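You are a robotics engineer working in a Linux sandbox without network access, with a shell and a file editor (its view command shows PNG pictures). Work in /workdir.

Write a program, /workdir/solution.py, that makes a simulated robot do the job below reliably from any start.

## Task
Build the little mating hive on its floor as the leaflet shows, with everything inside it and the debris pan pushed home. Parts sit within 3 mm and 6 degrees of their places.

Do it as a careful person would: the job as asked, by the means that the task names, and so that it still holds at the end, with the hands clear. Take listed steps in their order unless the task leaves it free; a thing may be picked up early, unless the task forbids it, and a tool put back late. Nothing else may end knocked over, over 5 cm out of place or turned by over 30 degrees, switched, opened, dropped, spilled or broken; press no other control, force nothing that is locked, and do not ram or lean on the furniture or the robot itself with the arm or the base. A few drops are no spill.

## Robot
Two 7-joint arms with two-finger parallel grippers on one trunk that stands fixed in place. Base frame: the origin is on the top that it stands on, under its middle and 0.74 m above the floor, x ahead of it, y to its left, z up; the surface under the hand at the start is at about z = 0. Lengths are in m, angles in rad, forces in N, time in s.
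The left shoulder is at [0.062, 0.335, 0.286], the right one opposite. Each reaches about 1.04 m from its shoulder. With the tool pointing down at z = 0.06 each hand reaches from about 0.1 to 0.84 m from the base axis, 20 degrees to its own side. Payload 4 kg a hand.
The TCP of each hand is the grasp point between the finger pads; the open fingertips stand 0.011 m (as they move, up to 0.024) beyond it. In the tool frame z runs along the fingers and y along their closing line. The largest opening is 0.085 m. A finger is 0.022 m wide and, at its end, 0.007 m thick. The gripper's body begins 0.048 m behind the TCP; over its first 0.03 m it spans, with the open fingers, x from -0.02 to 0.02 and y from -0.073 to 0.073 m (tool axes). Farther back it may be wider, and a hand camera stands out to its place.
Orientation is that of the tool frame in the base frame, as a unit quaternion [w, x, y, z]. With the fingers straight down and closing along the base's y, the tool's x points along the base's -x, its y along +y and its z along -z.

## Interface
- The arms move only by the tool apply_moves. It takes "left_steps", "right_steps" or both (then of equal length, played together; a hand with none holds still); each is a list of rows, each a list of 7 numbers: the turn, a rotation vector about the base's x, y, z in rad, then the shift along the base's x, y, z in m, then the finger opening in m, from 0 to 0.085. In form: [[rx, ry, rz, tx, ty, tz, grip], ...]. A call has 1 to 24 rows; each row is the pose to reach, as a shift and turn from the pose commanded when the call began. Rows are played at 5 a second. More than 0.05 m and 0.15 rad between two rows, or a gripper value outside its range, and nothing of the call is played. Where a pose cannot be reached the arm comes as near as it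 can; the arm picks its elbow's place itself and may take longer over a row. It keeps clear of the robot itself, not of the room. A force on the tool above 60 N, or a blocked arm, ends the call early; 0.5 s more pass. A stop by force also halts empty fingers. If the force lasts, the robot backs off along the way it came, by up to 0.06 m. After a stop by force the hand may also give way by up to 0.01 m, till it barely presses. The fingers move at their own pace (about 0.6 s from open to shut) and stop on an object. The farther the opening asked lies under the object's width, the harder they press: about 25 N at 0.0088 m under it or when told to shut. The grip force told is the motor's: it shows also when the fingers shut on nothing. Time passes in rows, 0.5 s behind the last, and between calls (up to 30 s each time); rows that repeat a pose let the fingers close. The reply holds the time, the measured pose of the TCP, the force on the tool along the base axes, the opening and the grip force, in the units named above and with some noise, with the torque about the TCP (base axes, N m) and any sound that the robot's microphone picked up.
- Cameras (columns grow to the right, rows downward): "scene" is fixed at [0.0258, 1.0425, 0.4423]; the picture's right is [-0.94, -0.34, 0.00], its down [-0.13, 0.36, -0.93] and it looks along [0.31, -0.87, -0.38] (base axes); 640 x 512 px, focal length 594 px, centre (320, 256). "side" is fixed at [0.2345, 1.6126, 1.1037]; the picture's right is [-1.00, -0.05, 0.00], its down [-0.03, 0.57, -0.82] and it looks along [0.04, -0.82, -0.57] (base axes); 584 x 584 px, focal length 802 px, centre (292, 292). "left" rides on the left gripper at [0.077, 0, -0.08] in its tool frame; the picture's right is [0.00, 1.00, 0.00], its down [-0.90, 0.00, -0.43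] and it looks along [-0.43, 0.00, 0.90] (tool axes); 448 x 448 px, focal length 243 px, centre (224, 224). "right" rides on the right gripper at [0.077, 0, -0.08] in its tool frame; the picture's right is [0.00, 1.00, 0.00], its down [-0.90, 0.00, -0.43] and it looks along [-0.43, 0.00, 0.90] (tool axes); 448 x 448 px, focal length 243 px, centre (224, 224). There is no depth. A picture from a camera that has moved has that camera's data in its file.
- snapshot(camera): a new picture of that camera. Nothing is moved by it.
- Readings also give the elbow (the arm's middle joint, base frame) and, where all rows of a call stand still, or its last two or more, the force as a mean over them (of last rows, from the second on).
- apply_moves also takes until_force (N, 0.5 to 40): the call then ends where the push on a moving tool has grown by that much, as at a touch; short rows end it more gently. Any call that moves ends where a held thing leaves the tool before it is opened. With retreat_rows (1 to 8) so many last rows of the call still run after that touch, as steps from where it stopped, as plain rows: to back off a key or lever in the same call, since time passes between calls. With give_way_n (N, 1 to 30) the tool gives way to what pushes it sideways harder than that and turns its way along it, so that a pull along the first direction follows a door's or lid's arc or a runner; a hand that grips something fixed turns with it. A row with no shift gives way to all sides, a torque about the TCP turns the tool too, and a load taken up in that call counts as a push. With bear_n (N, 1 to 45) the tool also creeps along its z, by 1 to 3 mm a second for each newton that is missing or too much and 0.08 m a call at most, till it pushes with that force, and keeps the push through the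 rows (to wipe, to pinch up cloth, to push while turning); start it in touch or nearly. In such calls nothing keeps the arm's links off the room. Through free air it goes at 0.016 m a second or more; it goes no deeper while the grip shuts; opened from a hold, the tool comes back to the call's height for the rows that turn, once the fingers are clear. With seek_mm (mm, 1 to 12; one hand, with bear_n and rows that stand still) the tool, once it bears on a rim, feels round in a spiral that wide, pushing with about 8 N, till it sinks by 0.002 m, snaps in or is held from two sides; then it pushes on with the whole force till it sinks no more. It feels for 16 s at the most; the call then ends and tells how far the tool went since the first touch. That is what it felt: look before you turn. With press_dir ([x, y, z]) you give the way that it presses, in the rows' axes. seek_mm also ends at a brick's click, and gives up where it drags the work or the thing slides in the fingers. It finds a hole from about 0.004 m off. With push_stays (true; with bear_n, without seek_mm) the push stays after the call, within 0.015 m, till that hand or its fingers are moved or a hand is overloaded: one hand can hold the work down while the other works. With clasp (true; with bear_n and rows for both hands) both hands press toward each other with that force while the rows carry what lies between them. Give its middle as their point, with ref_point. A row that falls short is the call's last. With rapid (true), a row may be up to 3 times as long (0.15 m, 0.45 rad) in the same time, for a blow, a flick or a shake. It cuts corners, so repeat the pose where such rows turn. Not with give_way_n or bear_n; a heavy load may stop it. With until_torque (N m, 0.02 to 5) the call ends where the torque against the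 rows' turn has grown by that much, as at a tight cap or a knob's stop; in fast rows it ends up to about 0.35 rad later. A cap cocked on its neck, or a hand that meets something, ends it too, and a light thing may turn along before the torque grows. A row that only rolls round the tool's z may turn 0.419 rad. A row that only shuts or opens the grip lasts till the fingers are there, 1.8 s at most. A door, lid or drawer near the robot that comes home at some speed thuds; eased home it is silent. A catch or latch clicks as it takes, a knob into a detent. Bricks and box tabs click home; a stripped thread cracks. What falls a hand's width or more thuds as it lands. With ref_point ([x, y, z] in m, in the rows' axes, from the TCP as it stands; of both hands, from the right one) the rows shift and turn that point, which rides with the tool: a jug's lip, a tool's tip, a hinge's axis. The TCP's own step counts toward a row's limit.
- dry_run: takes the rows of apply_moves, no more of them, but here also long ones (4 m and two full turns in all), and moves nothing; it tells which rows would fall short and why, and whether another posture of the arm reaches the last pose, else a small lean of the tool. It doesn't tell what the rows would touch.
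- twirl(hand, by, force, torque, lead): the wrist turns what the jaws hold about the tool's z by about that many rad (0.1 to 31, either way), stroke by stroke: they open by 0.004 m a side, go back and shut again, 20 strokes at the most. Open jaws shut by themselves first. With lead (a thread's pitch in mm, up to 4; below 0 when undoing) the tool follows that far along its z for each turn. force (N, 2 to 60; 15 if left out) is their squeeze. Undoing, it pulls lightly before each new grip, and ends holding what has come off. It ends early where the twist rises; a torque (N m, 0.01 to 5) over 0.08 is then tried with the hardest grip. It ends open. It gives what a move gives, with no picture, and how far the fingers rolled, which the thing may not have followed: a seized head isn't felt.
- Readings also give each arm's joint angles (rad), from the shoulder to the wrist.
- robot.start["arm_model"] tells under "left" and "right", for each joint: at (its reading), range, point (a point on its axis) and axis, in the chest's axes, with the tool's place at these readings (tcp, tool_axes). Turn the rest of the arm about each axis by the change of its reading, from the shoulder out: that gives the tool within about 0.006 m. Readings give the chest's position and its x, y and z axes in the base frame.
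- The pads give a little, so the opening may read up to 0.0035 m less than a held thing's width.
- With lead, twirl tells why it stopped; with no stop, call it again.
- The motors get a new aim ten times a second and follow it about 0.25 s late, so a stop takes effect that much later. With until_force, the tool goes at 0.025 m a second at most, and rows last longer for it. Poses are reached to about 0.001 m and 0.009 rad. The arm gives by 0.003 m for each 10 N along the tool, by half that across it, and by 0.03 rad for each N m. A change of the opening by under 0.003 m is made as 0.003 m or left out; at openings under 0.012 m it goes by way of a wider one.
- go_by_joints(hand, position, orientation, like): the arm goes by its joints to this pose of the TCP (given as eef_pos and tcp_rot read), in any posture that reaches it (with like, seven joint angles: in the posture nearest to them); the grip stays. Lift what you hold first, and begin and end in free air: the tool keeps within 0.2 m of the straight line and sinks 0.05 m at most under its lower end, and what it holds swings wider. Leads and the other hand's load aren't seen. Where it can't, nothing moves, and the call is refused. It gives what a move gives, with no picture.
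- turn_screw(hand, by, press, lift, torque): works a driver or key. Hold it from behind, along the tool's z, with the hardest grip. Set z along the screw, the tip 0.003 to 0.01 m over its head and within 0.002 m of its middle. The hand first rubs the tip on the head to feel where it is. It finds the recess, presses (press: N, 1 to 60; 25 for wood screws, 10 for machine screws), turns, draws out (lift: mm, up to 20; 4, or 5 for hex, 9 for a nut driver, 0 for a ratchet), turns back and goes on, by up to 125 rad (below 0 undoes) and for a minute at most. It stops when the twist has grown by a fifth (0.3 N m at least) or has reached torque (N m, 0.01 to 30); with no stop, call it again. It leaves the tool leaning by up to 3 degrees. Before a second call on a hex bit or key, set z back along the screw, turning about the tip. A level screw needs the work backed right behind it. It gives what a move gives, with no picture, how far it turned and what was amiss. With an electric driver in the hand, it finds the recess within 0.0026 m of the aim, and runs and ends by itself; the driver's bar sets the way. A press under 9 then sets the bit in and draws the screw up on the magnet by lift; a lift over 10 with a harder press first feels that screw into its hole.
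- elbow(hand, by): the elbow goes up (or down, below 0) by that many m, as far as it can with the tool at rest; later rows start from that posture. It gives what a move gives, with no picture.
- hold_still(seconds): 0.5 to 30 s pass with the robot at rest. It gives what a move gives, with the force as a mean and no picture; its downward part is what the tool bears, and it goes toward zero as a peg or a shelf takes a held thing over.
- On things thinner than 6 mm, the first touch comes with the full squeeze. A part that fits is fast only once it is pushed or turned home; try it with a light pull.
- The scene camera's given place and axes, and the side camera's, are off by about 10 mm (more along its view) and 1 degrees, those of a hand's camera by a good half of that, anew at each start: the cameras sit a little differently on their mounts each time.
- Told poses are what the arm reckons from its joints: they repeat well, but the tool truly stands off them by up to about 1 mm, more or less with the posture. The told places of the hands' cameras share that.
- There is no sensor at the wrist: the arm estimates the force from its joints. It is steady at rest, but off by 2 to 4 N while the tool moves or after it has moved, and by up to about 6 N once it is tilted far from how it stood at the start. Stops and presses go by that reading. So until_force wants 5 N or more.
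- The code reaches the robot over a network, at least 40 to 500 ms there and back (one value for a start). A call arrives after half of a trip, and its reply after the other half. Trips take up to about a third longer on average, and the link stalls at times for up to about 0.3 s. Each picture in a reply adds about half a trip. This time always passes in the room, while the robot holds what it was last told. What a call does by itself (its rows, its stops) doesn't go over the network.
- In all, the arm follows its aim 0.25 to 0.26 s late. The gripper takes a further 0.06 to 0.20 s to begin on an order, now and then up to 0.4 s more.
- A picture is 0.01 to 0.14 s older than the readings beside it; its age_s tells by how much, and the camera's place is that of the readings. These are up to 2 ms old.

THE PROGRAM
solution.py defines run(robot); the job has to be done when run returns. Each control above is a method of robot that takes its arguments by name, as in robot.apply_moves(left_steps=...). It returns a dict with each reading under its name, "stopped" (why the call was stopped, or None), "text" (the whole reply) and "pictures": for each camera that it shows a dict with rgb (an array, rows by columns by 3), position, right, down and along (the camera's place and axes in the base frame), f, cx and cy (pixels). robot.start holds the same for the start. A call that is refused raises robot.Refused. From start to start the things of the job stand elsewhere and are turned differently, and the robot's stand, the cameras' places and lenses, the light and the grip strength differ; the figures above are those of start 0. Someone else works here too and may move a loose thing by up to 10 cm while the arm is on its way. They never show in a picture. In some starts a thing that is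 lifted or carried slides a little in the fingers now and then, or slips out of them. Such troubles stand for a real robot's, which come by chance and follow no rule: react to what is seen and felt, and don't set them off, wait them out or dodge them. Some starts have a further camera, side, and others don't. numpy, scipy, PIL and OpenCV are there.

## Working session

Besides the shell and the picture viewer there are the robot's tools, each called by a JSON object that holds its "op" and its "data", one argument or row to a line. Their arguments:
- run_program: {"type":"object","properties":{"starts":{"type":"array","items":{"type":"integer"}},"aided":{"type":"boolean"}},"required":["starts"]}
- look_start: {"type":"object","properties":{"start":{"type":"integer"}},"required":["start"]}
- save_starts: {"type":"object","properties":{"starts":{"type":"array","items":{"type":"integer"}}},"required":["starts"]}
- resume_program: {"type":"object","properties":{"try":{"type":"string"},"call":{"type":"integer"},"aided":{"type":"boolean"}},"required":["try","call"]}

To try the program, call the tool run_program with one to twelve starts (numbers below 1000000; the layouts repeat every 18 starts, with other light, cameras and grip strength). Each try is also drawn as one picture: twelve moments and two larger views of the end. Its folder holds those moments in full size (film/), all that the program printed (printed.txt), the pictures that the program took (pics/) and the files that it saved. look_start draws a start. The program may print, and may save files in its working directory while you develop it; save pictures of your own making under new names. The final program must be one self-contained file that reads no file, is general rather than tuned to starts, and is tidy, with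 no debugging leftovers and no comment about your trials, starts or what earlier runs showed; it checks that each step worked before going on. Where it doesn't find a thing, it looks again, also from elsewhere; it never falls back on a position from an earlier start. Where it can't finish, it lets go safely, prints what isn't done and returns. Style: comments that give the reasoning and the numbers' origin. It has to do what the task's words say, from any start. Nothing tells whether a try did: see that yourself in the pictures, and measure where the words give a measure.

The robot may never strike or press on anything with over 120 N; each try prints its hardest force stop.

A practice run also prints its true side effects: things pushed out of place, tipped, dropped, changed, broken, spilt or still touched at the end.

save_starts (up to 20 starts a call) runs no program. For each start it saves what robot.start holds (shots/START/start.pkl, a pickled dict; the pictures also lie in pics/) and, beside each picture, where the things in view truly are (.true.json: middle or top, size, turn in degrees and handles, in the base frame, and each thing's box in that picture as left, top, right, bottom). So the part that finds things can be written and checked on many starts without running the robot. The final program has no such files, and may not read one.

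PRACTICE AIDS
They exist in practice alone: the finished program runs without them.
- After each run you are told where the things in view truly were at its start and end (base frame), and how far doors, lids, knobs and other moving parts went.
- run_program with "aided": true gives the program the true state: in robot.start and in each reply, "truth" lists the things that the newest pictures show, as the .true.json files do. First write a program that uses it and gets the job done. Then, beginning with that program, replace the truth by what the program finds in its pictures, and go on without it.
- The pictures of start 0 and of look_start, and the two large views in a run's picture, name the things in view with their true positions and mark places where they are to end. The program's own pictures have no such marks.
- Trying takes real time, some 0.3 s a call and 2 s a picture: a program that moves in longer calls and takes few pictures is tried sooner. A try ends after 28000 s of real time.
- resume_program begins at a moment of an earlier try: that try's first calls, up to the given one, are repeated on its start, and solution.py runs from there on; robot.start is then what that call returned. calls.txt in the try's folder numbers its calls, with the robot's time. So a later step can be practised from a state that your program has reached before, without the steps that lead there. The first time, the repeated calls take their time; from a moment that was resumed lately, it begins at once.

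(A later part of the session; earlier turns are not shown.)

```bash
cd /workdir; sed -n 278,545p src/i_job.py
```

```text
        keep_off = hand.arm.balls(postures, WIDE, hand.load_balls()).reshape(-1, 4) + [0, 0, 0, 0.015]
        self.witness = rig.aim_camera(points, 0.15 + np.linalg.norm(points[0] - points.mean(0)), [rig.other(hand)], dislike, keep_off)
        NOTE("witness", self.witness and (inverse(self.floor.T) @ self.witness.T @ MOUNT)[:3, 3] * 1000)

    # ---- Taking ----

    def grip(self, part, transfer):
        """Close the jaws on the part.  It is looked at twice on the way down, in case it has been moved."""
        rig, hand, grasp, plan = self.rig, transfer.hand, transfer.grasp, transfer.take
        NOTE("TAKE", part.name, hand.name, "lean", np.degrees(np.arccos(-grasp.tool[2, 2])), grasp.tool[:3, 3] * 1000, grasp.tool[:3, 1], "open", plan.opening * 1000, "cost", transfer.cost)
        planned, self.witness, hand.grasp = part.T, None, grasp
        on_part = inverse(planned) @ plan.way[0] @ grasp.tool
        rig.make_way(hand, plan.postures)
        rig.travel(hand, plan.postures[0], plan.opening)
        start, off = hand.aim, way_off(plan.way[0] @ grasp.tool, grasp.straight)
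        try:
            for back in (plan.way[-1] - plan.way[0])[2, 3], 0.04, 0:
                goal = shifted(part.T @ on_part, off * back)
                # Fingers that reach down to the table may touch it a little early.
                if rig.line(hand, goal, until_force=7):
                    if back or differ(hand.T, goal, 2.5 * MM, 0.05):
                        raise Trouble(f"the hand met something on its way to the {part.name}")
                    rig.line(hand, shifted(hand.aim, off * MM))
                if back:
                    self.locate(hand, part)
                    if differ(part.T, planned, 8 * MM, 0.12):
                        raise Trouble(f"the {part.name} has moved")
            self.close(hand, part, plan.opening)
        except Trouble:
            rig.line(hand, shifted(hand.aim, off * ((start - hand.aim)[:3, 3] @ off)))
            raise
        in_rack = part.on in (self.world.wall_rack, self.world.frame_rack)
        on_table = part.on is None and part.shape in STABLE and not differ(part.T, level(part.T), 2 * MM, 0.03)
        self.origin = set_down(part, part.at, part.on) if in_rack or on_table else None

    def close(self, hand, part, opening):
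        """Shut the jaws on the part; they open again if they don't find its width."""
        self.rig.jaws(hand, hand.grasp.width - SQUEEZE.get(part.shape, 10 * MM))
        NOTE("gap", hand.gap * 1000, "of", hand.grasp.width * 1000)
        if not hand.holds():
            self.rig.jaws(hand, opening)
            raise Trouble(f"the jaws missed the {part.name}")

    def take(self, part, transfer):
        """Pick the part up, and see how it lies in the jaws."""
        rig, hand, way = self.rig, transfer.hand, transfer.take.way
        self.grip(part, transfer)
        hand.take_over(part)
        hand.square_load((0, 1, 0, 1, 0, 1))
        start, gripped, hand.grasp = hand.aim, part.at, hand.grasp_as_it_is()
        first_bite = hand.bite()
        for height, row in (0.035, 0.007), ((way[-1] - way[0])[2, 3], 0.02):
            if rig.line(hand, shifted(start, EZ * height), row) or not hand.holds():
                raise Trouble(f"the {part.name} didn't come up")
        self.measure(self.pictures(hand), part)
        NOTE("lifted", np.linalg.norm((part.at @ inverse(gripped))[:3, 3]) * 1000, np.degrees(apart(part.at, gripped)[1]), first_bite, hand.bite())
        # A part that has slid out to the last 5 mm of the pads is gripped afresh.
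        if hand.bite() < min(110, first_bite / 2):
            if self.origin:
                self.insert(hand, self.origin)
                raise Trouble(f"the {part.name} slid in the jaws")
            self.staging = self.staging or BY_TABLE

    def held_fit(self, hand, step):
        """The best way to bring what the hand holds, as it lies there, to the step's seat."""
        grasp = hand.grasp_as_it_is()
        return givings(self.rig, hand, hand.load, self.ways(step), [grasp], least=-2 * MM).get(grasp)

    def let_go(self, hand, opening, carrier):
        """Open the jaws and draw the hand back; the part stays on the carrier (None: the table)."""
        hand.hand_over(carrier)
        self.rig.jaws(hand, opening)
        start, off = hand.aim, way_off(hand.aim, hand.grasp.straight)
        self.rig.line(hand, shifted(start, off * 0.03), 0.008)
        self.rig.line(hand, shifted(start, off * 0.08))

    def givings(self, part, step):
        """Each hand's ways to bring the part to the step's seat."""
        return {hand: givings(self.rig, hand, part, self.ways(step), GRASPS[part.shape]) for hand in self.rig.hands}

    def pass_on(self, hand, step):
        """Let the other hand take the held part by a grasp that leads on to the step's seat; tells whether there is one."""
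        rig, part, taker = self.rig, hand.load, self.rig.other(hand)
        gives = self.givings(part, step)
        options = onward(part.shape, hand.grasp_as_it_is(), gives[taker], gives[hand])
        options.sort(key=lambda option: option[0] + self.failures[taker, option[1]])
        for _, grasp in options[:12:2]:
            postures = meeting(rig, hand, grasp)
            if postures:
                break
        else:
            return False
        NOTE("PASS", part.name, hand.name, grasp.tool[:3, 3] * 1000, grasp.tool[:3, 2], options[0][0])
        self.failures[taker, grasp] += 1
        rig.travel(hand, postures[0][0])
        self.witness, taker.grasp, opening = None, grasp, grasp.width + PASSING_MARGIN
        planned = part.T
        self.measure(self.pictures(hand), part)
        if differ(part.T, planned, 8 * MM, 0.12):
            raise Trouble(f"the {part.name} has shifted in the jaws")
        rig.travel(taker, postures[1][1], opening)
        start, self.witness = taker.aim, taker
        try:
            for back in PASSING_BACKS[[2, 0]]:
                self.measure(self.pictures(hand), part)
                if differ(part.T, planned, 10 * MM, 0.15) or rig.line(taker, part.T @ grasp.tool @ back, until_force=7):
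                    raise Trouble(f"the {taker.name} hand can't get at the {part.name}")
            self.close(taker, part, opening)
        except Trouble:
            rig.line(taker, start)
            raise
        hand.hand_over(None)
        taker.take_over(part)
        taker.square_load((0, 1, 0, 1, 0, 1))
        taker.grasp, self.witness, self.staging = taker.grasp_as_it_is(), hand, None
        rig.jaws(hand, hand.grasp.width + PASSING_MARGIN)
        rig.line(hand, hand.aim @ PASSING_BACKS[-1], 0.01)
        self.measure(self.pictures(taker), part)
        return True

    # ---- Fitting a part ----

    def insert(self, hand, step):
        """Bring the held part down into the step's seat and let go of it."""
        rig, part, host = self.rig, hand.load, self.host(step)
        plan = self.held_fit(hand, step)
        if plan is None:
            raise Trouble(f"the {part.name} can't be brought there as it is held")
        end, mouth, hover, *free = inverse(host.T) @ plan.way
        planned, full = plan.way[0] @ inverse(part.at), (mouth - end)[2, 3]
        # A part that is to touch down is sent 1.5 mm too far.  The first 6 mm show whether it enters.
        deepest = full + 1.5 * MM * (step.drop == 0)
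        first = min(deepest, 6 * MM)

        def tool(at, depth=0.0):
            return host.T @ shifted(at, -depth * EZ) @ inverse(part.at)

        def depth():
            """How far the highest of the leading corners has come past the mouth."""
            return (carry(mouth, step.corners) - carry(inverse(host.T) @ part.T, step.corners))[:, 2].min()

        def gauge(twice=False):
            views = self.pictures(hand)
            if twice and self.witness:
                self.call_witness(hand, carry(host.T @ hover, step.corners), plan.postures, anew=True)
                views += self.pictures(None)
            self.measure(views, part, host)

        def enter():
            for attempt in range(8):
                # The broad parts hide their seats from the holder's camera.
                gauge(twice=part.shape in (CROWN, ROOF) or attempt % 2)
                # The pictures may be off by a few tenths of a millimetre, which is all the
                # play that the grooves have: so further tries scatter ever more widely.
                scatter = DICE.normal(0, 0.3 * MM * attempt ** 0.5, 3) * [1, 1, 0]
                rig.home_in(hand, tool(shifted(hover, scatter)), carry(part.at, step.corners), EZ)
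                NOTE("lined up", attempt, inverse(host.T) @ part.T)
                stopped = rig.line(hand, shifted(hand.aim, -EZ * (first + (hover - mouth)[2, 3])), MM, until_force=6)
                # A part that lands on a rim may slide or turn in the jaws unfelt.
                gauge()
                NOTE("entered", bool(stopped), depth() * 1000, hand.force)
                if depth() > min(full, first) - 2 * MM:
                    return
                rig.line(hand, tool(hover), 4 * MM)
            self.staging = BY_TABLE
            raise Trouble(f"the {part.name} won't go in")

        def sink():
            for _ in range(3):
                if depth() < full - 8 * MM:
                    rig.line(hand, tool(mouth, full - 4 * MM), until_force=10)
                if depth() > full - 8 * MM:
                    rig.line(hand, tool(mouth, deepest), MM, until_force=7)
                NOTE("seated", depth() * 1000, inverse(host.T) @ part.T, hand.force)
                if depth() < full - 2 * MM:
                    gauge()
                if depth() > full - 2 * MM:
                    return
                rig.line(hand, tool(mouth, depth() - 3 * MM), 2 * MM)
            raise Trouble(f"the {part.name} sticks")

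        self.witness = None
        rig.make_way(hand, plan.postures)
        rig.travel(hand, plan.postures[-1])
        if host is not GROUND:
            self.call_witness(hand, carry(host.T @ hover, step.corners), plan.postures)
        gauge()
        if differ(tool(end), planned, 10 * MM, 0.12):
            raise Trouble(f"the way for the {part.name} has to be planned anew")
        try:
            for at in (*free[::-1], hover):
                if rig.line(hand, tool(at), until_force=8):
                    raise Trouble(f"the {part.name} met something on its way")
            if step.entry == 0:
                # One camera tells heights poorly, but the table is felt.
                rig.line(hand, tool(end, 8 * MM), 1.5 * MM, until_force=6)
            else:
                enter()
                if deepest > first:
                    sink()
        except Trouble:
            for at in [hover] * int(depth() > -4 * MM) + free:
                rig.line(hand, tool(at))
            raise
        self.let_go(hand, plan.opening, None if host is GROUND or step is PAN_BEFORE else host.on or host)
        # The part has sunk from where it was let go to its seat's level.
        part.T = level(part.T, host.T @ step.seat)

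    # ---- The pan ----

    def pan_within(self, side, angle, nearest, farthest):
        """Whether the pan lies this well in line with its slot, with its nose between these depths in it."""
        at = inverse(self.floor.T) @ self.world.pan.T
        depth = at[1, 3] + PAN.most[1] - FLOOR.least[1]
        return at[2, 2] > 0.995 and at[2, 3] < 0.01 and abs(at[0, 3]) < side and abs(yaw_of(at)) < angle and nearest < depth < farthest

    def pan_started(self):
        return self.pan_within(5 * MM, 0.1, 4 * MM, 0.12)

    def start_pan(self):
        """Lift the pan from before its slot and put its nose in.

        The slot leaves 1 mm of play each way, and the loose floor gives way to a miss unfelt.
        Pictures tell heights no better than that, but a lift from the table is exact.
        """
        rig, pan, floor = self.rig, self.world.pan, self.floor
        inside = shifted(PAN_STARTED, EZ * PAN_LIFTS[self.pan_tries % len(PAN_LIFTS)])
        before, nose = shifted(inside, -14 * MM * EY), np.array([PAN.most * [side, 1, 0.2] for side in (1, -1)])
        transfer = best_transfer(rig, pan, [floor.T @ np.array([inside, before])], self.takes(pan))
        if transfer is None:
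            raise Trouble("no hand can bring the debris pan into its slot")
        self.grip(pan, transfer)
        hand, self.pan_tries = transfer.hand, self.pan_tries + 1
        try:
            self.call_witness(hand, carry(pan.T, nose), np.array([hand.q, *transfer.give.postures]))
            pan.T = level(pan.T)
            self.measure(self.pictures(hand), pan, floor, standing(3 * MM, 0.05))
            hand.take_over(pan)
            # The pads lay the knob flat against themselves, but leave it turned as it is.
            pan.at = pose(rotation=turn(np.cross(pan.at[:3, 2], unit(pan.at[:3, 2] * [1, 0, 1])))) @ pan.at
            hand.grasp = hand.grasp_as_it_is()
            NOTE("pan gripped", inverse(floor.T) @ pan.T)
            rig.line(hand, shifted(hand.aim, EZ * inside[2, 3]), 2 * MM)
            rig.home_in(hand, level(floor.T) @ before @ inverse(pan.at), carry(pan.at, nose), floor.T[:3, 1])
            NOTE("lined up", inverse(floor.T) @ pan.T)
            rig.line(hand, shifted(hand.aim, (floor.T @ (inside - before))[:3, 3]), 2 * MM, until_force=6)
            self.measure(self.pictures(hand), pan, floor)
            if not self.pan_started():
                rig.line(hand, shifted(hand.aim, -8 * MM * floor.T[:3, 1]), 4 * MM)
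                rig.line(hand, shifted(hand.aim, -EZ * inside[2, 3]), 2 * MM, until_force=6)
                raise Trouble("the debris pan missed its slot")
        finally:
            self.let_go(hand, transfer.give.opening, None)
            pan.T = level(pan.T)

    def push_home(self):
        """Push the pan by its knob to the back of the slot, where the floor gives way by a few mm; tells the hand."""
        rig, pan = self.rig, self.world.pan
        start = shifted(PAN_HOME, EY * ((inverse(self.floor.T) @ pan.T - PAN_HOME)[1, 3] - 3 * MM))
        places = np.array([PAN_HOME, start, shifted(start, 0.06 * EZ)])
        options = [(plan, grasp, hand) for hand in rig.hands
                   for grasp, plan in fits(rig, hand, pan, self.floor.T @ places, PUSHES, [(0, 0)]).items()]
        if not options:
            raise Trouble("no hand reaches the debris pan's knob")
        plan, grasp, hand = min(options, key=lambda option: option[0].cost + np.linalg.norm((option[0].postures[-1] - option[2].q) * LEVERS))
        NOTE("PUSH", hand.name, grasp.tool[:3, 3] * 1000, plan.cost)
        expected, self.witness = pan.T, None if self.witness is hand else self.witness
        rig.make_way(hand, plan.postures)
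```

```bash
cd /workdir; cat src/h_transfer.py; cat src/dd_hunt.py
```

```text
# ----------------------------------------------------------------------------
# The leaflet's steps.
# ----------------------------------------------------------------------------
class Step:
    """How one part goes into a seat, given in the frame of a thing of the shape `on` (None: the table).

    turns: in how many ways round it fits.  entry: how many mm above the seat the close fit
    begins.  drop: how many mm above the seat it is let go, where the fingers can't follow.
    free: the places (mm from the seat) by which it comes, the nearest first.
    """

    def __init__(self, shape, seat, on=FLOOR, turns=2, entry=0, drop=0, free=None):
        self.shape, self.seat, self.on, self.entry, self.drop = shape, seat, on, entry, drop
        self.seats = [seat @ flat(0, 0, 2 * np.pi * i / turns) for i in range(turns)]
        # The part is lined up 4 mm over a close fit, or 12 mm over the table.  It comes there from 25 mm over the pins.
        free = free or [EZ * (max(159 - seat[2, 3] / MM, entry + 25) if on in (FLOOR, None) else entry + 55)]
        self.offsets = np.array([EZ * drop, EZ * entry, EZ * (entry + 4 if entry else 12), *free]) * MM
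        # The corners of the part that go in first.
        corners = shape.middle + shape.half * np.array(list(itertools.product((1, -1), repeat=3)))
        self.corners = corners[np.argsort(corners @ seat[2, :3])[:4]]

    def ways(self, frame):
        """For each way round: the part's poses from where it is let go out to free air."""
        return [frame @ np.array([shifted(seat, by) for by in self.offsets]) for seat in self.seats]


def seat(x, y, z, yaw=0.0):
    return flat(x * MM, y * MM, yaw, z * MM)


def set_down(part, at, host=None):
    """The step that puts the part on the table, or between the 22 mm pegs of its rack."""
    return Step(part.shape, at, host and host.shape, turns=1, entry=22 if host else 0)


# The pan is set down 8 mm before its slot, lifted till its nose is 10 mm inside, and pushed home.
PAN_BEFORE = Step(PAN, seat(0, -130, 0), turns=1, free=[(0, -8, 45)])
PAN_STARTED, PAN_HOME = seat(0, -111.7, 4), seat(0, -9.5, 4)
PAN_IN = Step(PAN, PAN_HOME, turns=1)
# The leaflet's order.  The seats are the middles of the grooves, pockets and notches.
STEPS = [
    PAN_BEFORE,
    Step(FEEDER, seat(58.4, 0, DECK), entry=4),
    Step(CANDY, seat(0, 0, 2), FEEDER, entry=78, drop=56),
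    Step(END_WALL, seat(98, 0, DECK, np.pi / 2), entry=100),
    Step(ENTRANCE_WALL, seat(-98, 0, DECK, np.pi / 2), entry=100),
    Step(SIDE_WALL, seat(0, 58, DECK), turns=1, entry=100),
    Step(SIDE_WALL, seat(0, -58, DECK), turns=1, entry=100),
    Step(EXCLUDER, seat(23.9, 0, DECK), entry=10),
    # Its pocket lies only 3 mm off the entrance wall, so the block comes in from outside.
    Step(BLOCK, seat(-111, 0, DECK), entry=4, free=[(-20, 0, 35), (-20, 0, 80)]),
    *(Step(FRAME, seat(x, 0, EAVES - 10 - 77), entry=10, drop=2.5) for x in (-0.1, -33.2, -66.1)),
    Step(CROWN, seat(0, 0, EAVES), turns=1, entry=8),
    Step(CELL, seat(-49.6, 0, 6 - 31), CROWN, turns=6, entry=31, drop=5),
    Step(ROOF, seat(0, 0, 117), entry=31),
]

# ----------------------------------------------------------------------------
# Choosing how a thing is taken from one place to another.
# ----------------------------------------------------------------------------
# How one grasp works out at one place: the arm's postures (with the open hand drawn
# back, then along the way), the opening of the jaws there, and the cost.
Fit = collections.namedtuple("Fit", "way postures opening cost")
Transfer = collections.namedtuple("Transfer", "hand grasp take give cost")

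# By how much the jaws open wider than the thing, with what that costs: to come down
# round a thing takes more room than to let go of it.
TO_TAKE = (24 * MM, 0), (14 * MM, 0.4), (8 * MM, 1.2)
TO_GIVE = (12 * MM, 0), (6 * MM, 0.2), (3.5 * MM, 0.6)


def fits(rig, hand, part, way, choices, margins, standing_at=None, least=0.0):
    """Those of the grasps that work all along a way of the part's poses, each with its Fit.

    The way starts where the part rests; the open hand is drawn back from there as far as the way rises.
    least is the room that the fingers must have; under 5 mm costs a little, under 1.5 mm much.
    """
    choices = list(choices)
    if not choices:
        return {}
    tools = way @ np.array([grasp.tool for grasp in choices])[:, None]
    widths = np.array([grasp.width for grasp in choices])
    leans = np.arccos(np.clip(-tools[:, 0, 2, 2], -1, 1))
    costs = np.where(leans < 1.75, (leans / 0.55) ** 2, np.inf)
    space = rig.space(hand, [part], whole=False)
    space.load, space.gap = NO_BALLS, WIDE / 2
    resting = Thing(part.name, part.shape, way[0] if standing_at is None else standing_at)
    backs = np.array([0, 0.012, 0.025, 0.05, 0.08, (way[-1] - way[0])[2, 3]])
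    drawn_back = shifted(tools[:, :1], backs[:, None] * way_off(tools[:, 0], [grasp.straight for grasp in choices])[:, None])
    openings = np.zeros(len(choices))
    for width in np.unique(widths):
        these = np.flatnonzero((widths == width) & np.isfinite(costs))
        if len(these) == 0:
            continue
        above = drawn_back[these]
        closed = np.minimum.reduce([
            room_from_things(placed(tools[these], finger_balls(width)), space.things).min(1),
            room_from_things(placed(np.hstack([above, tools[these]]), HAND_BALLS), space.things).min(1) - 2 * MM,
            room_from_things(placed(above, HAND_BALLS), [resting]).min(1) - 2 * MM])
        best = np.full(len(these), np.inf)
        for margin, cost in margins:
            todo = np.flatnonzero((best > cost + 0.3) & (closed > least))
            opening = min(width + margin, WIDE)
            balls = placed(above[todo], finger_balls(opening))
            room = np.minimum(room_from_things(balls, space.things).min(1), closed[todo])
            # Beside the thing itself the open fingers have only the room that their opening gives.
            feasible = (room > least) & (room_from_things(balls, [resting]).min(1) > MM)
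            total = np.where(feasible, cost + 150 * (5 * MM - room).clip(0) + 2000 * (1.5 * MM - room).clip(0), np.inf)
            openings[these[todo[total < best[todo]]]] = opening
            best[todo] = np.minimum(best[todo], total)
        costs[these] += best
    good = np.flatnonzero(np.isfinite(costs))
    postures, arm_costs = space.postures(np.hstack([drawn_back[good, -1:], tools[good]]))
    return {choices[i]: Fit(way, q, openings[i], costs[i] + cost)
            for i, q, cost in zip(good, postures, arm_costs) if np.isfinite(cost)}


def cheapest(tables):
    """For each grasp the best of its fits in several tables, each table with an added cost."""
    best = {}
    for table, extra in tables:
        for grasp, found in table.items():
            if grasp not in best or found.cost + extra < best[grasp].cost:
                best[grasp] = found._replace(cost=found.cost + extra)
    return best


def takings(rig, hand, part, at, choices):
    """Those of the grasps by which the hand can pick the part up from a pose.

    It is lifted clear of everything (150 mm) if the arm reaches that far, else of the
    racks' pegs.  A light thing that lies at the end of the arm's reach may also be met
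    askew, since the closing jaws square it up.
    """
    high = fits(rig, hand, part, raised(at, [0, 0.07, 0.15]), choices, TO_TAKE)
    rest = [grasp for grasp in choices if grasp not in high]
    tables = [(high, 0), (fits(rig, hand, part, raised(at, [0, 0.05]), rest, TO_TAKE), 0.8)]
    if part.shape in (BLOCK, CANDY) and not any(table for table, _ in tables):
        for askew in np.linspace(-0.55, 0.55, 12):
            way = raised(pose(at[:3, 3], turn(EZ * askew) @ at[:3, :3]), [0, 0.05])
            tables.append((fits(rig, hand, part, way, GRASPS[part.shape], [(45 * MM, 0), (30 * MM, 0.3)], at), 1 + 4 * abs(askew)))
    return cheapest(tables)


def givings(rig, hand, part, ways, choices, **limits):
    """Those of the grasps by which the hand can bring the part to the end of one of these ways."""
    return cheapest([(fits(rig, hand, part, way, choices, TO_GIVE, **limits), 0) for way in ways])


def best_transfer(rig, part, ways, takes):
    """The best way to bring the part along one of these ways, given each hand's takings; or None."""
    found = []
    for hand, take in takes.items():
        for grasp, give in givings(rig, hand, part, ways, take).items():
            swing = np.linalg.norm((take[grasp].postures[-1] - give.postures[-1]) * LEVERS)
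            found.append(Transfer(hand, grasp, take[grasp], give, grasp.cost + take[grasp].cost + give.cost + 0.2 * swing))
    return min(found, key=lambda transfer: transfer.cost, default=None)


# From hand to hand: the jaws open this much wider than the part, and come and go along
# the fingers by these stages.  One such change is reckoned as dear as one by way of the table.
PASSING_MARGIN = 14 * MM
PASSING_BACKS = shifted(np.eye(4), -np.outer([0, 0.02, 0.045, 0.08], EZ))
PASSING_COST = 7


def relays(shape, held, choices):
    """Those of the grasps by which a second hand can take a part out of the held grasp, each with its cost."""
    def balls(grasps):
        return np.array([placed(grasp.tool @ PASSING_BACKS, open_hand(grasp.width + PASSING_MARGIN)) for grasp in grasps])

    # Hands that point within 60 degrees of the same way are in each other's way.
    choices = [grasp for grasp in choices if grasp.tool[:3, 2] @ held.tool[:3, 2] < 0.5]
    if not choices:
        return {}
    coming, going = balls(choices), balls([held])[0]
    rooms = np.minimum(room_from_balls(coming, going[0]).min(1), room_from_balls(coming[:, 0], going.reshape(-1, 4)))
    free = room_from_things(coming, [Thing("part", shape, np.eye(4))], False).min(1) > MM
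    return {grasp: PASSING_COST + grasp.cost + 200 * max(0, 0.03 - room)
            for grasp, room, clear in zip(choices, rooms, free) if clear and room > 8 * MM}


def onward(shape, held, theirs, mine=None):
    """Costs and grasps for the other hand, best first, that lead on from the held grasp to the
    seat: to one of their givings, or failing that to any pinch and back to one of mine."""
    options = [(cost + theirs[grasp].cost, grasp) for grasp, cost in relays(shape, held, theirs).items()]
    if mine and not options:
        between = relays(shape, held, DICE.permutation(pinches(shape))[:150])
        for grasp in sorted(between, key=between.get)[:15]:
            options += [(between[grasp] + cost, grasp) for cost, _ in onward(shape, grasp, mine)[:1]]
    return sorted(options, key=lambda option: option[0])


def meeting(rig, hand, grasp):
    """Postures, as near and as drawn back, for the hand and for the other one that is to take its load by this grasp; or None.

    The part is shown high over the table between the arms, with no hand pointing upward
    or toward its own shoulder, and hanging so that it has little cause to swing between any pads.
    """
    part, hands, count = hand.load, (hand, rig.other(hand)), 4000
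    R = Rotation.random(count, DICE).as_matrix()
    middles = DICE.uniform([0.28, -0.15, 0.28], [0.52, 0.15, 0.42], (count, 3))
    tools = poses_of(R, middles - R @ part.shape.middle) @ np.array([inverse(part.at), grasp.tool])[:, None]
    costs = 0.5 * np.arccos(R[:, 2] @ part.T[2, :3])
    for one, T in zip(hands, tools):
        outward, lever = unit((middles - one.arm.shoulder) * [1, 1, 0]), middles - T[:, :3, 3]
        costs += 2 * (T[:, 2, 2] + 0.4).clip(0) + (0.3 - (T[:, :3, 2] * outward).sum(1)).clip(0) + 40 * abs(np.cross(lever, T[:, :3, 1])[:, 2])
    tools, costs, postures = tools[:, np.argsort(costs)[:120]], np.sort(costs)[:120], []
    for one, T in zip(hands, tools):
        q, arm_costs = rig.space(one, [part], whole=False).postures(T[:, None] @ PASSING_BACKS[[0, -1]], hand_too=True)
        costs += arm_costs
        postures.append(q)
    for i in np.argsort(costs)[:np.isfinite(costs).sum()]:
        first, second = (one.arm.balls(q[i], WIDE / 2) for one, q in zip(hands, postures))
        limbs = len(hand.arm.limbs)
        if min(room_from_balls(a[:, :limbs], b.reshape(-1, 4)).min() for a, b in ((first, second), (second, first))) > 0.03:
            return postures[0][i], postures[1][i]
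    return None


def reach_cost(rig, points):
    """For points on the table: how far each is outside the ring round an arm's column in
    which that arm works easily from above; summed over the arms, with the better one doubled."""
    spans = np.array([np.linalg.norm(points[..., :2] - hand.arm.shoulder[:2], axis=-1) for hand in rig.hands])
    outside = (0.30 - spans).clip(0) + (spans - 0.62).clip(0)
    return outside.sum(0) + outside.min(0)


def free_places(rig, rest, balls, others, wanted, turns):
    """This resting pose and others like it on a 25 mm grid, at which these balls of a thing lie
    on the table and touch nothing, with a cost that grows as room and reach fall short."""
    grid = np.mgrid[0.1:0.8:0.025, -0.5:0.5:0.025].reshape(2, -1).T
    poses = np.tile([flat(0, 0, yaw - yaw_of(rest)) @ rest for yaw in np.arange(turns) * 2 * np.pi / turns], (len(grid), 1, 1))
    poses[:, :2, 3] = np.repeat(grid, turns, 0)
    poses = np.vstack([[rest], poses])
    poses = poses[reach_cost(rig, poses[:, :3, 3]) < 0.45]
    robot = np.vstack([POLE_BALLS] + [hand.column() for hand in rig.hands])
    costs = []
    for i in range(0, len(poses), 500):
        spread = placed(poses[i:i + 500], balls)
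        room = np.minimum(room_from_things(spread, others, table=False), room_from_balls(spread, robot) - 0.02)
        on_table = rig.world.on_table(spread[..., :2].reshape(-1, 2), 0.01).reshape(len(spread), -1).all(1)
        costs.append(np.where(on_table & (room > 6 * MM), 3 * (1 - room / wanted).clip(0) ** 2, np.inf)
                     + 10 * reach_cost(rig, spread).mean(1))
    costs = np.concatenate(costs)
    return poses[np.isfinite(costs)], costs[np.isfinite(costs)]


def spread_out(poses, costs):
    """The poses, cheapest first, leaving out those within 60 mm and 35 degrees of a cheaper one."""
    poses = poses[np.argsort(costs)]
    while len(poses):
        yield poses[0]
        far = np.linalg.norm(poses[:, :2, 3] - poses[0, :2, 3], axis=1) > 0.06
        poses = poses[far | ((poses[:, :3, :3] * poses[0, :3, :3]).sum((1, 2)) < 1 + 2 * math.cos(0.6))]

# ----------------------------------------------------------------------------
# Hunting for a part that has fallen.  It may lie or lean any way, so poses are
# drawn at random where the pictures show its colour, and the best are bred on.
# ----------------------------------------------------------------------------
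class Hunt:
    """Scores many poses of one shape against some views at once."""

    def __init__(self, views, scene, shape, was):
        self.views, self.shape, self.was = views, shape, was
        skin = DICE.permutation(shape.skin[shape.skin[:, 6] != PLAIN])[:320]
        # Faces that look at another of the shape's own hardly ever show.
        ahead = skin[:, None, :3] + np.arange(1, 110, 1.5)[:, None] * MM * skin[:, None, 3:6]
        self.skin = np.float32(skin[shape.distance(ahead.reshape(-1, 3)).reshape(len(skin), -1).min(1) > 0][:160])
        self.edges = np.float32(DICE.permutation(shape.edges[shape.edges[:, 6:9].any(1)])[:160])
        self.colours, self.kinds = np.unique(self.skin[:, 6].astype(int), return_inverse=True)
        self.corners = shape.balls[:16, :3]
        self.depths = [view.depths(scene) for view in views]
        # A pixel speaks for the part if it has its colour and against it if not, unless a
        # known thing of that colour stands there.  Blurred, it draws poses from farther off.
        self.votes = []
        for view in views:
            votes = [(view.likeness(colour) - 0.4) * (view.depths([t for t in scene if colour in t.shape.colours]) == 9) for colour in self.colours]
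            self.votes.append([np.array([cv2.GaussianBlur(np.float32(vote), (0, 0), blur) for vote in votes]) for blur in (3, 0.5)])

    def pictured(self, i, points):
        """Row and column of points (camera axes) in a view, and whether they show there."""
        view = self.views[i]
        pixels = view.pixels(points)
        column, row = np.moveaxis(pixels.clip(0, 2 * view.centre) + 0.5, -1, 0).astype(int)
        inside = (abs(pixels[..., 0] - view.centre[0]) < view.centre[0]) & (abs(pixels[..., 1] - view.centre[1]) < view.centre[1])
        return row, column, inside & (points[..., 2] > 0.05) & (self.depths[i][row, column] > points[..., 2] - 3 * MM)

    def scores(self, poses, sharp=False):
        """The votes of the pixels that each pose covers; if sharp, also the edges under its edges."""
        total = np.zeros(len(poses))
        for i, view in enumerate(self.views):
            to_camera = np.float32(inverse(view.T) @ poses)
            R, origin = to_camera[:, :3, :3].swapaxes(1, 2), to_camera[:, None, :3, 3]
            eye = np.float32(-origin @ R.swapaxes(1, 2) - self.shape.middle)
            toward = unit(eye)
            row, column, shown = self.pictured(i, self.skin[:, :3] @ R + origin)
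            facing = (toward[:, 0] @ self.skin[:, 3:6].T).clip(0)
            # A nearer pose covers more pixels; at 0.3 m it counts once.
            size = 0.18 / ((eye[:, 0] ** 2).sum(1) + 0.09)
            total += 4 * size * (self.votes[i][sharp][self.kinds, row, column] * facing * shown).mean(1)
            if sharp:
                points = (self.edges[:, :3] + self.shape.bevel * self.edges[:, 6:9]) @ R + origin
                row, column, shown = self.pictured(i, points)
                run = view.pixels(points + self.edges[:, 3:6] @ R * MM) - view.pixels(points)
                way = (np.arctan2(run[..., 1], run[..., 0]) * 8 / np.pi).round().astype(int) % 8
                # An edge shows if one of the two faces that meet in it does.
                shown &= (toward * self.edges[:, 6:9] < 0).any(2)
                total += 0.5 * ((view.edge_maps[way, row, column] - 0.4) * shown).mean(1)
        return total / len(self.views)

    def shaken(self, poses, sizes, grounded):
        """The poses, turned about the middle and shifted so that the ends move by about these sizes; if grounded, along the table only."""
        shape, (turns, shifts) = self.shape, DICE.normal(0, 1, (2, len(poses), 3)) * np.reshape(sizes, (-1, 1))
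        R = Rotation.from_rotvec(turns * (EZ if grounded else 1) / shape.radius).as_matrix() @ poses[:, :3, :3]
        places = poses[:, :3, 3] + (poses[:, :3, :3] - R) @ shape.middle + 0.6 * shifts
        on_table = -(R[:, 2] @ self.corners.T).min(1)
        places[:, 2] = on_table if grounded else np.maximum(places[:, 2], on_table - MM)
        return poses_of(R, places)

    def drawn(self, reach, count, grounded):
        """Poses near where the part was, and poses with a point of it on a spot of its colour."""
        shape = self.shape
        spots = self.was[:3, 3] * [1, 1, 0] + DICE.uniform([-reach, -reach, 0], [reach, reach, 2 * shape.radius if grounded else 0.16], (200000, 3))
        votes = np.zeros(len(spots))
        for i, view in enumerate(self.views):
            row, column, shown = self.pictured(i, carry(inverse(view.T), spots))
            votes += self.votes[i][0][:, row, column].max(0) * shown
        spots = DICE.choice(spots[np.argsort(-votes)[:int(30000 * shape.radius ** 1.5) + 20]], count)
        rests = np.array([shape.rested(pose(rotation=R))[:3, :3] for R in QUARTER_TURNS])
        R = spins(EZ, DICE.uniform(0, 2 * np.pi, count)) @ DICE.choice(np.vstack([rests, QUARTER_TURNS]), count)
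        anywhere = poses_of(R, spots - (R @ DICE.choice(self.skin[:, :3], count)[..., None])[..., 0])
        poses = np.vstack([anywhere, np.tile(shape.rested(self.was) if grounded else self.was, (count // 4, 1, 1))])
        return self.shaken(poses, 0.5 * shape.radius * DICE.uniform(0, 1, len(poses)) ** 2, grounded)

    def distinct(self, poses, scores, count):
        """The best of the poses, leaving out those that take up the same room as a better one."""
        spans = abs(poses[:, :3, :3]) @ self.shape.half
        marks = np.c_[poses[:, :3, :3] @ self.shape.middle + poses[:, :3, 3], spans]
        chosen, left = [], np.argsort(-scores)
        while len(left) and len(chosen) < count:
            chosen.append(left[0])
            left = left[np.linalg.norm(marks[left] - marks[left[0]], axis=1) > 0.12 * self.shape.radius]
        return poses[chosen]

    def bred(self, poses, sizes, sharp, grounded):
        """Each pose is replaced by the best of 40 shaken copies, once for each size; also tells the scores."""
        for size in sizes:
            copies = self.shaken(np.repeat(poses, 40, 0), np.tile(np.linspace(0, 1.5 * size, 40), len(poses)), grounded)
            scores = self.scores(copies, sharp).reshape(-1, 40)
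            poses = copies[40 * np.arange(len(poses)) + scores.argmax(1)]
        return poses, scores.max(1)

    def best(self, reach, grounded):
        """A few likely poses within this reach; if grounded, of those that rest on the table."""
        shape, poses = self.shape, self.drawn(reach, 8000, grounded)
        poses = self.distinct(poses, np.concatenate([self.scores(some) for some in np.array_split(poses, 8)]), 50)
        poses = self.distinct(*self.bred(poses, np.geomspace(0.2, 0.04, 6 if grounded else 12) * shape.radius, False, grounded), 16)
        poses = self.distinct(*self.bred(poses, np.geomspace(5, 1.5, 8) * MM, True, grounded), 3)
        poses, scores = self.bred((poses[:, None] @ shape.flips).reshape(-1, 4, 4), np.geomspace(3, 0.7, 10) * MM, True, grounded)
        return poses[np.argsort(-scores)[:6]]
```

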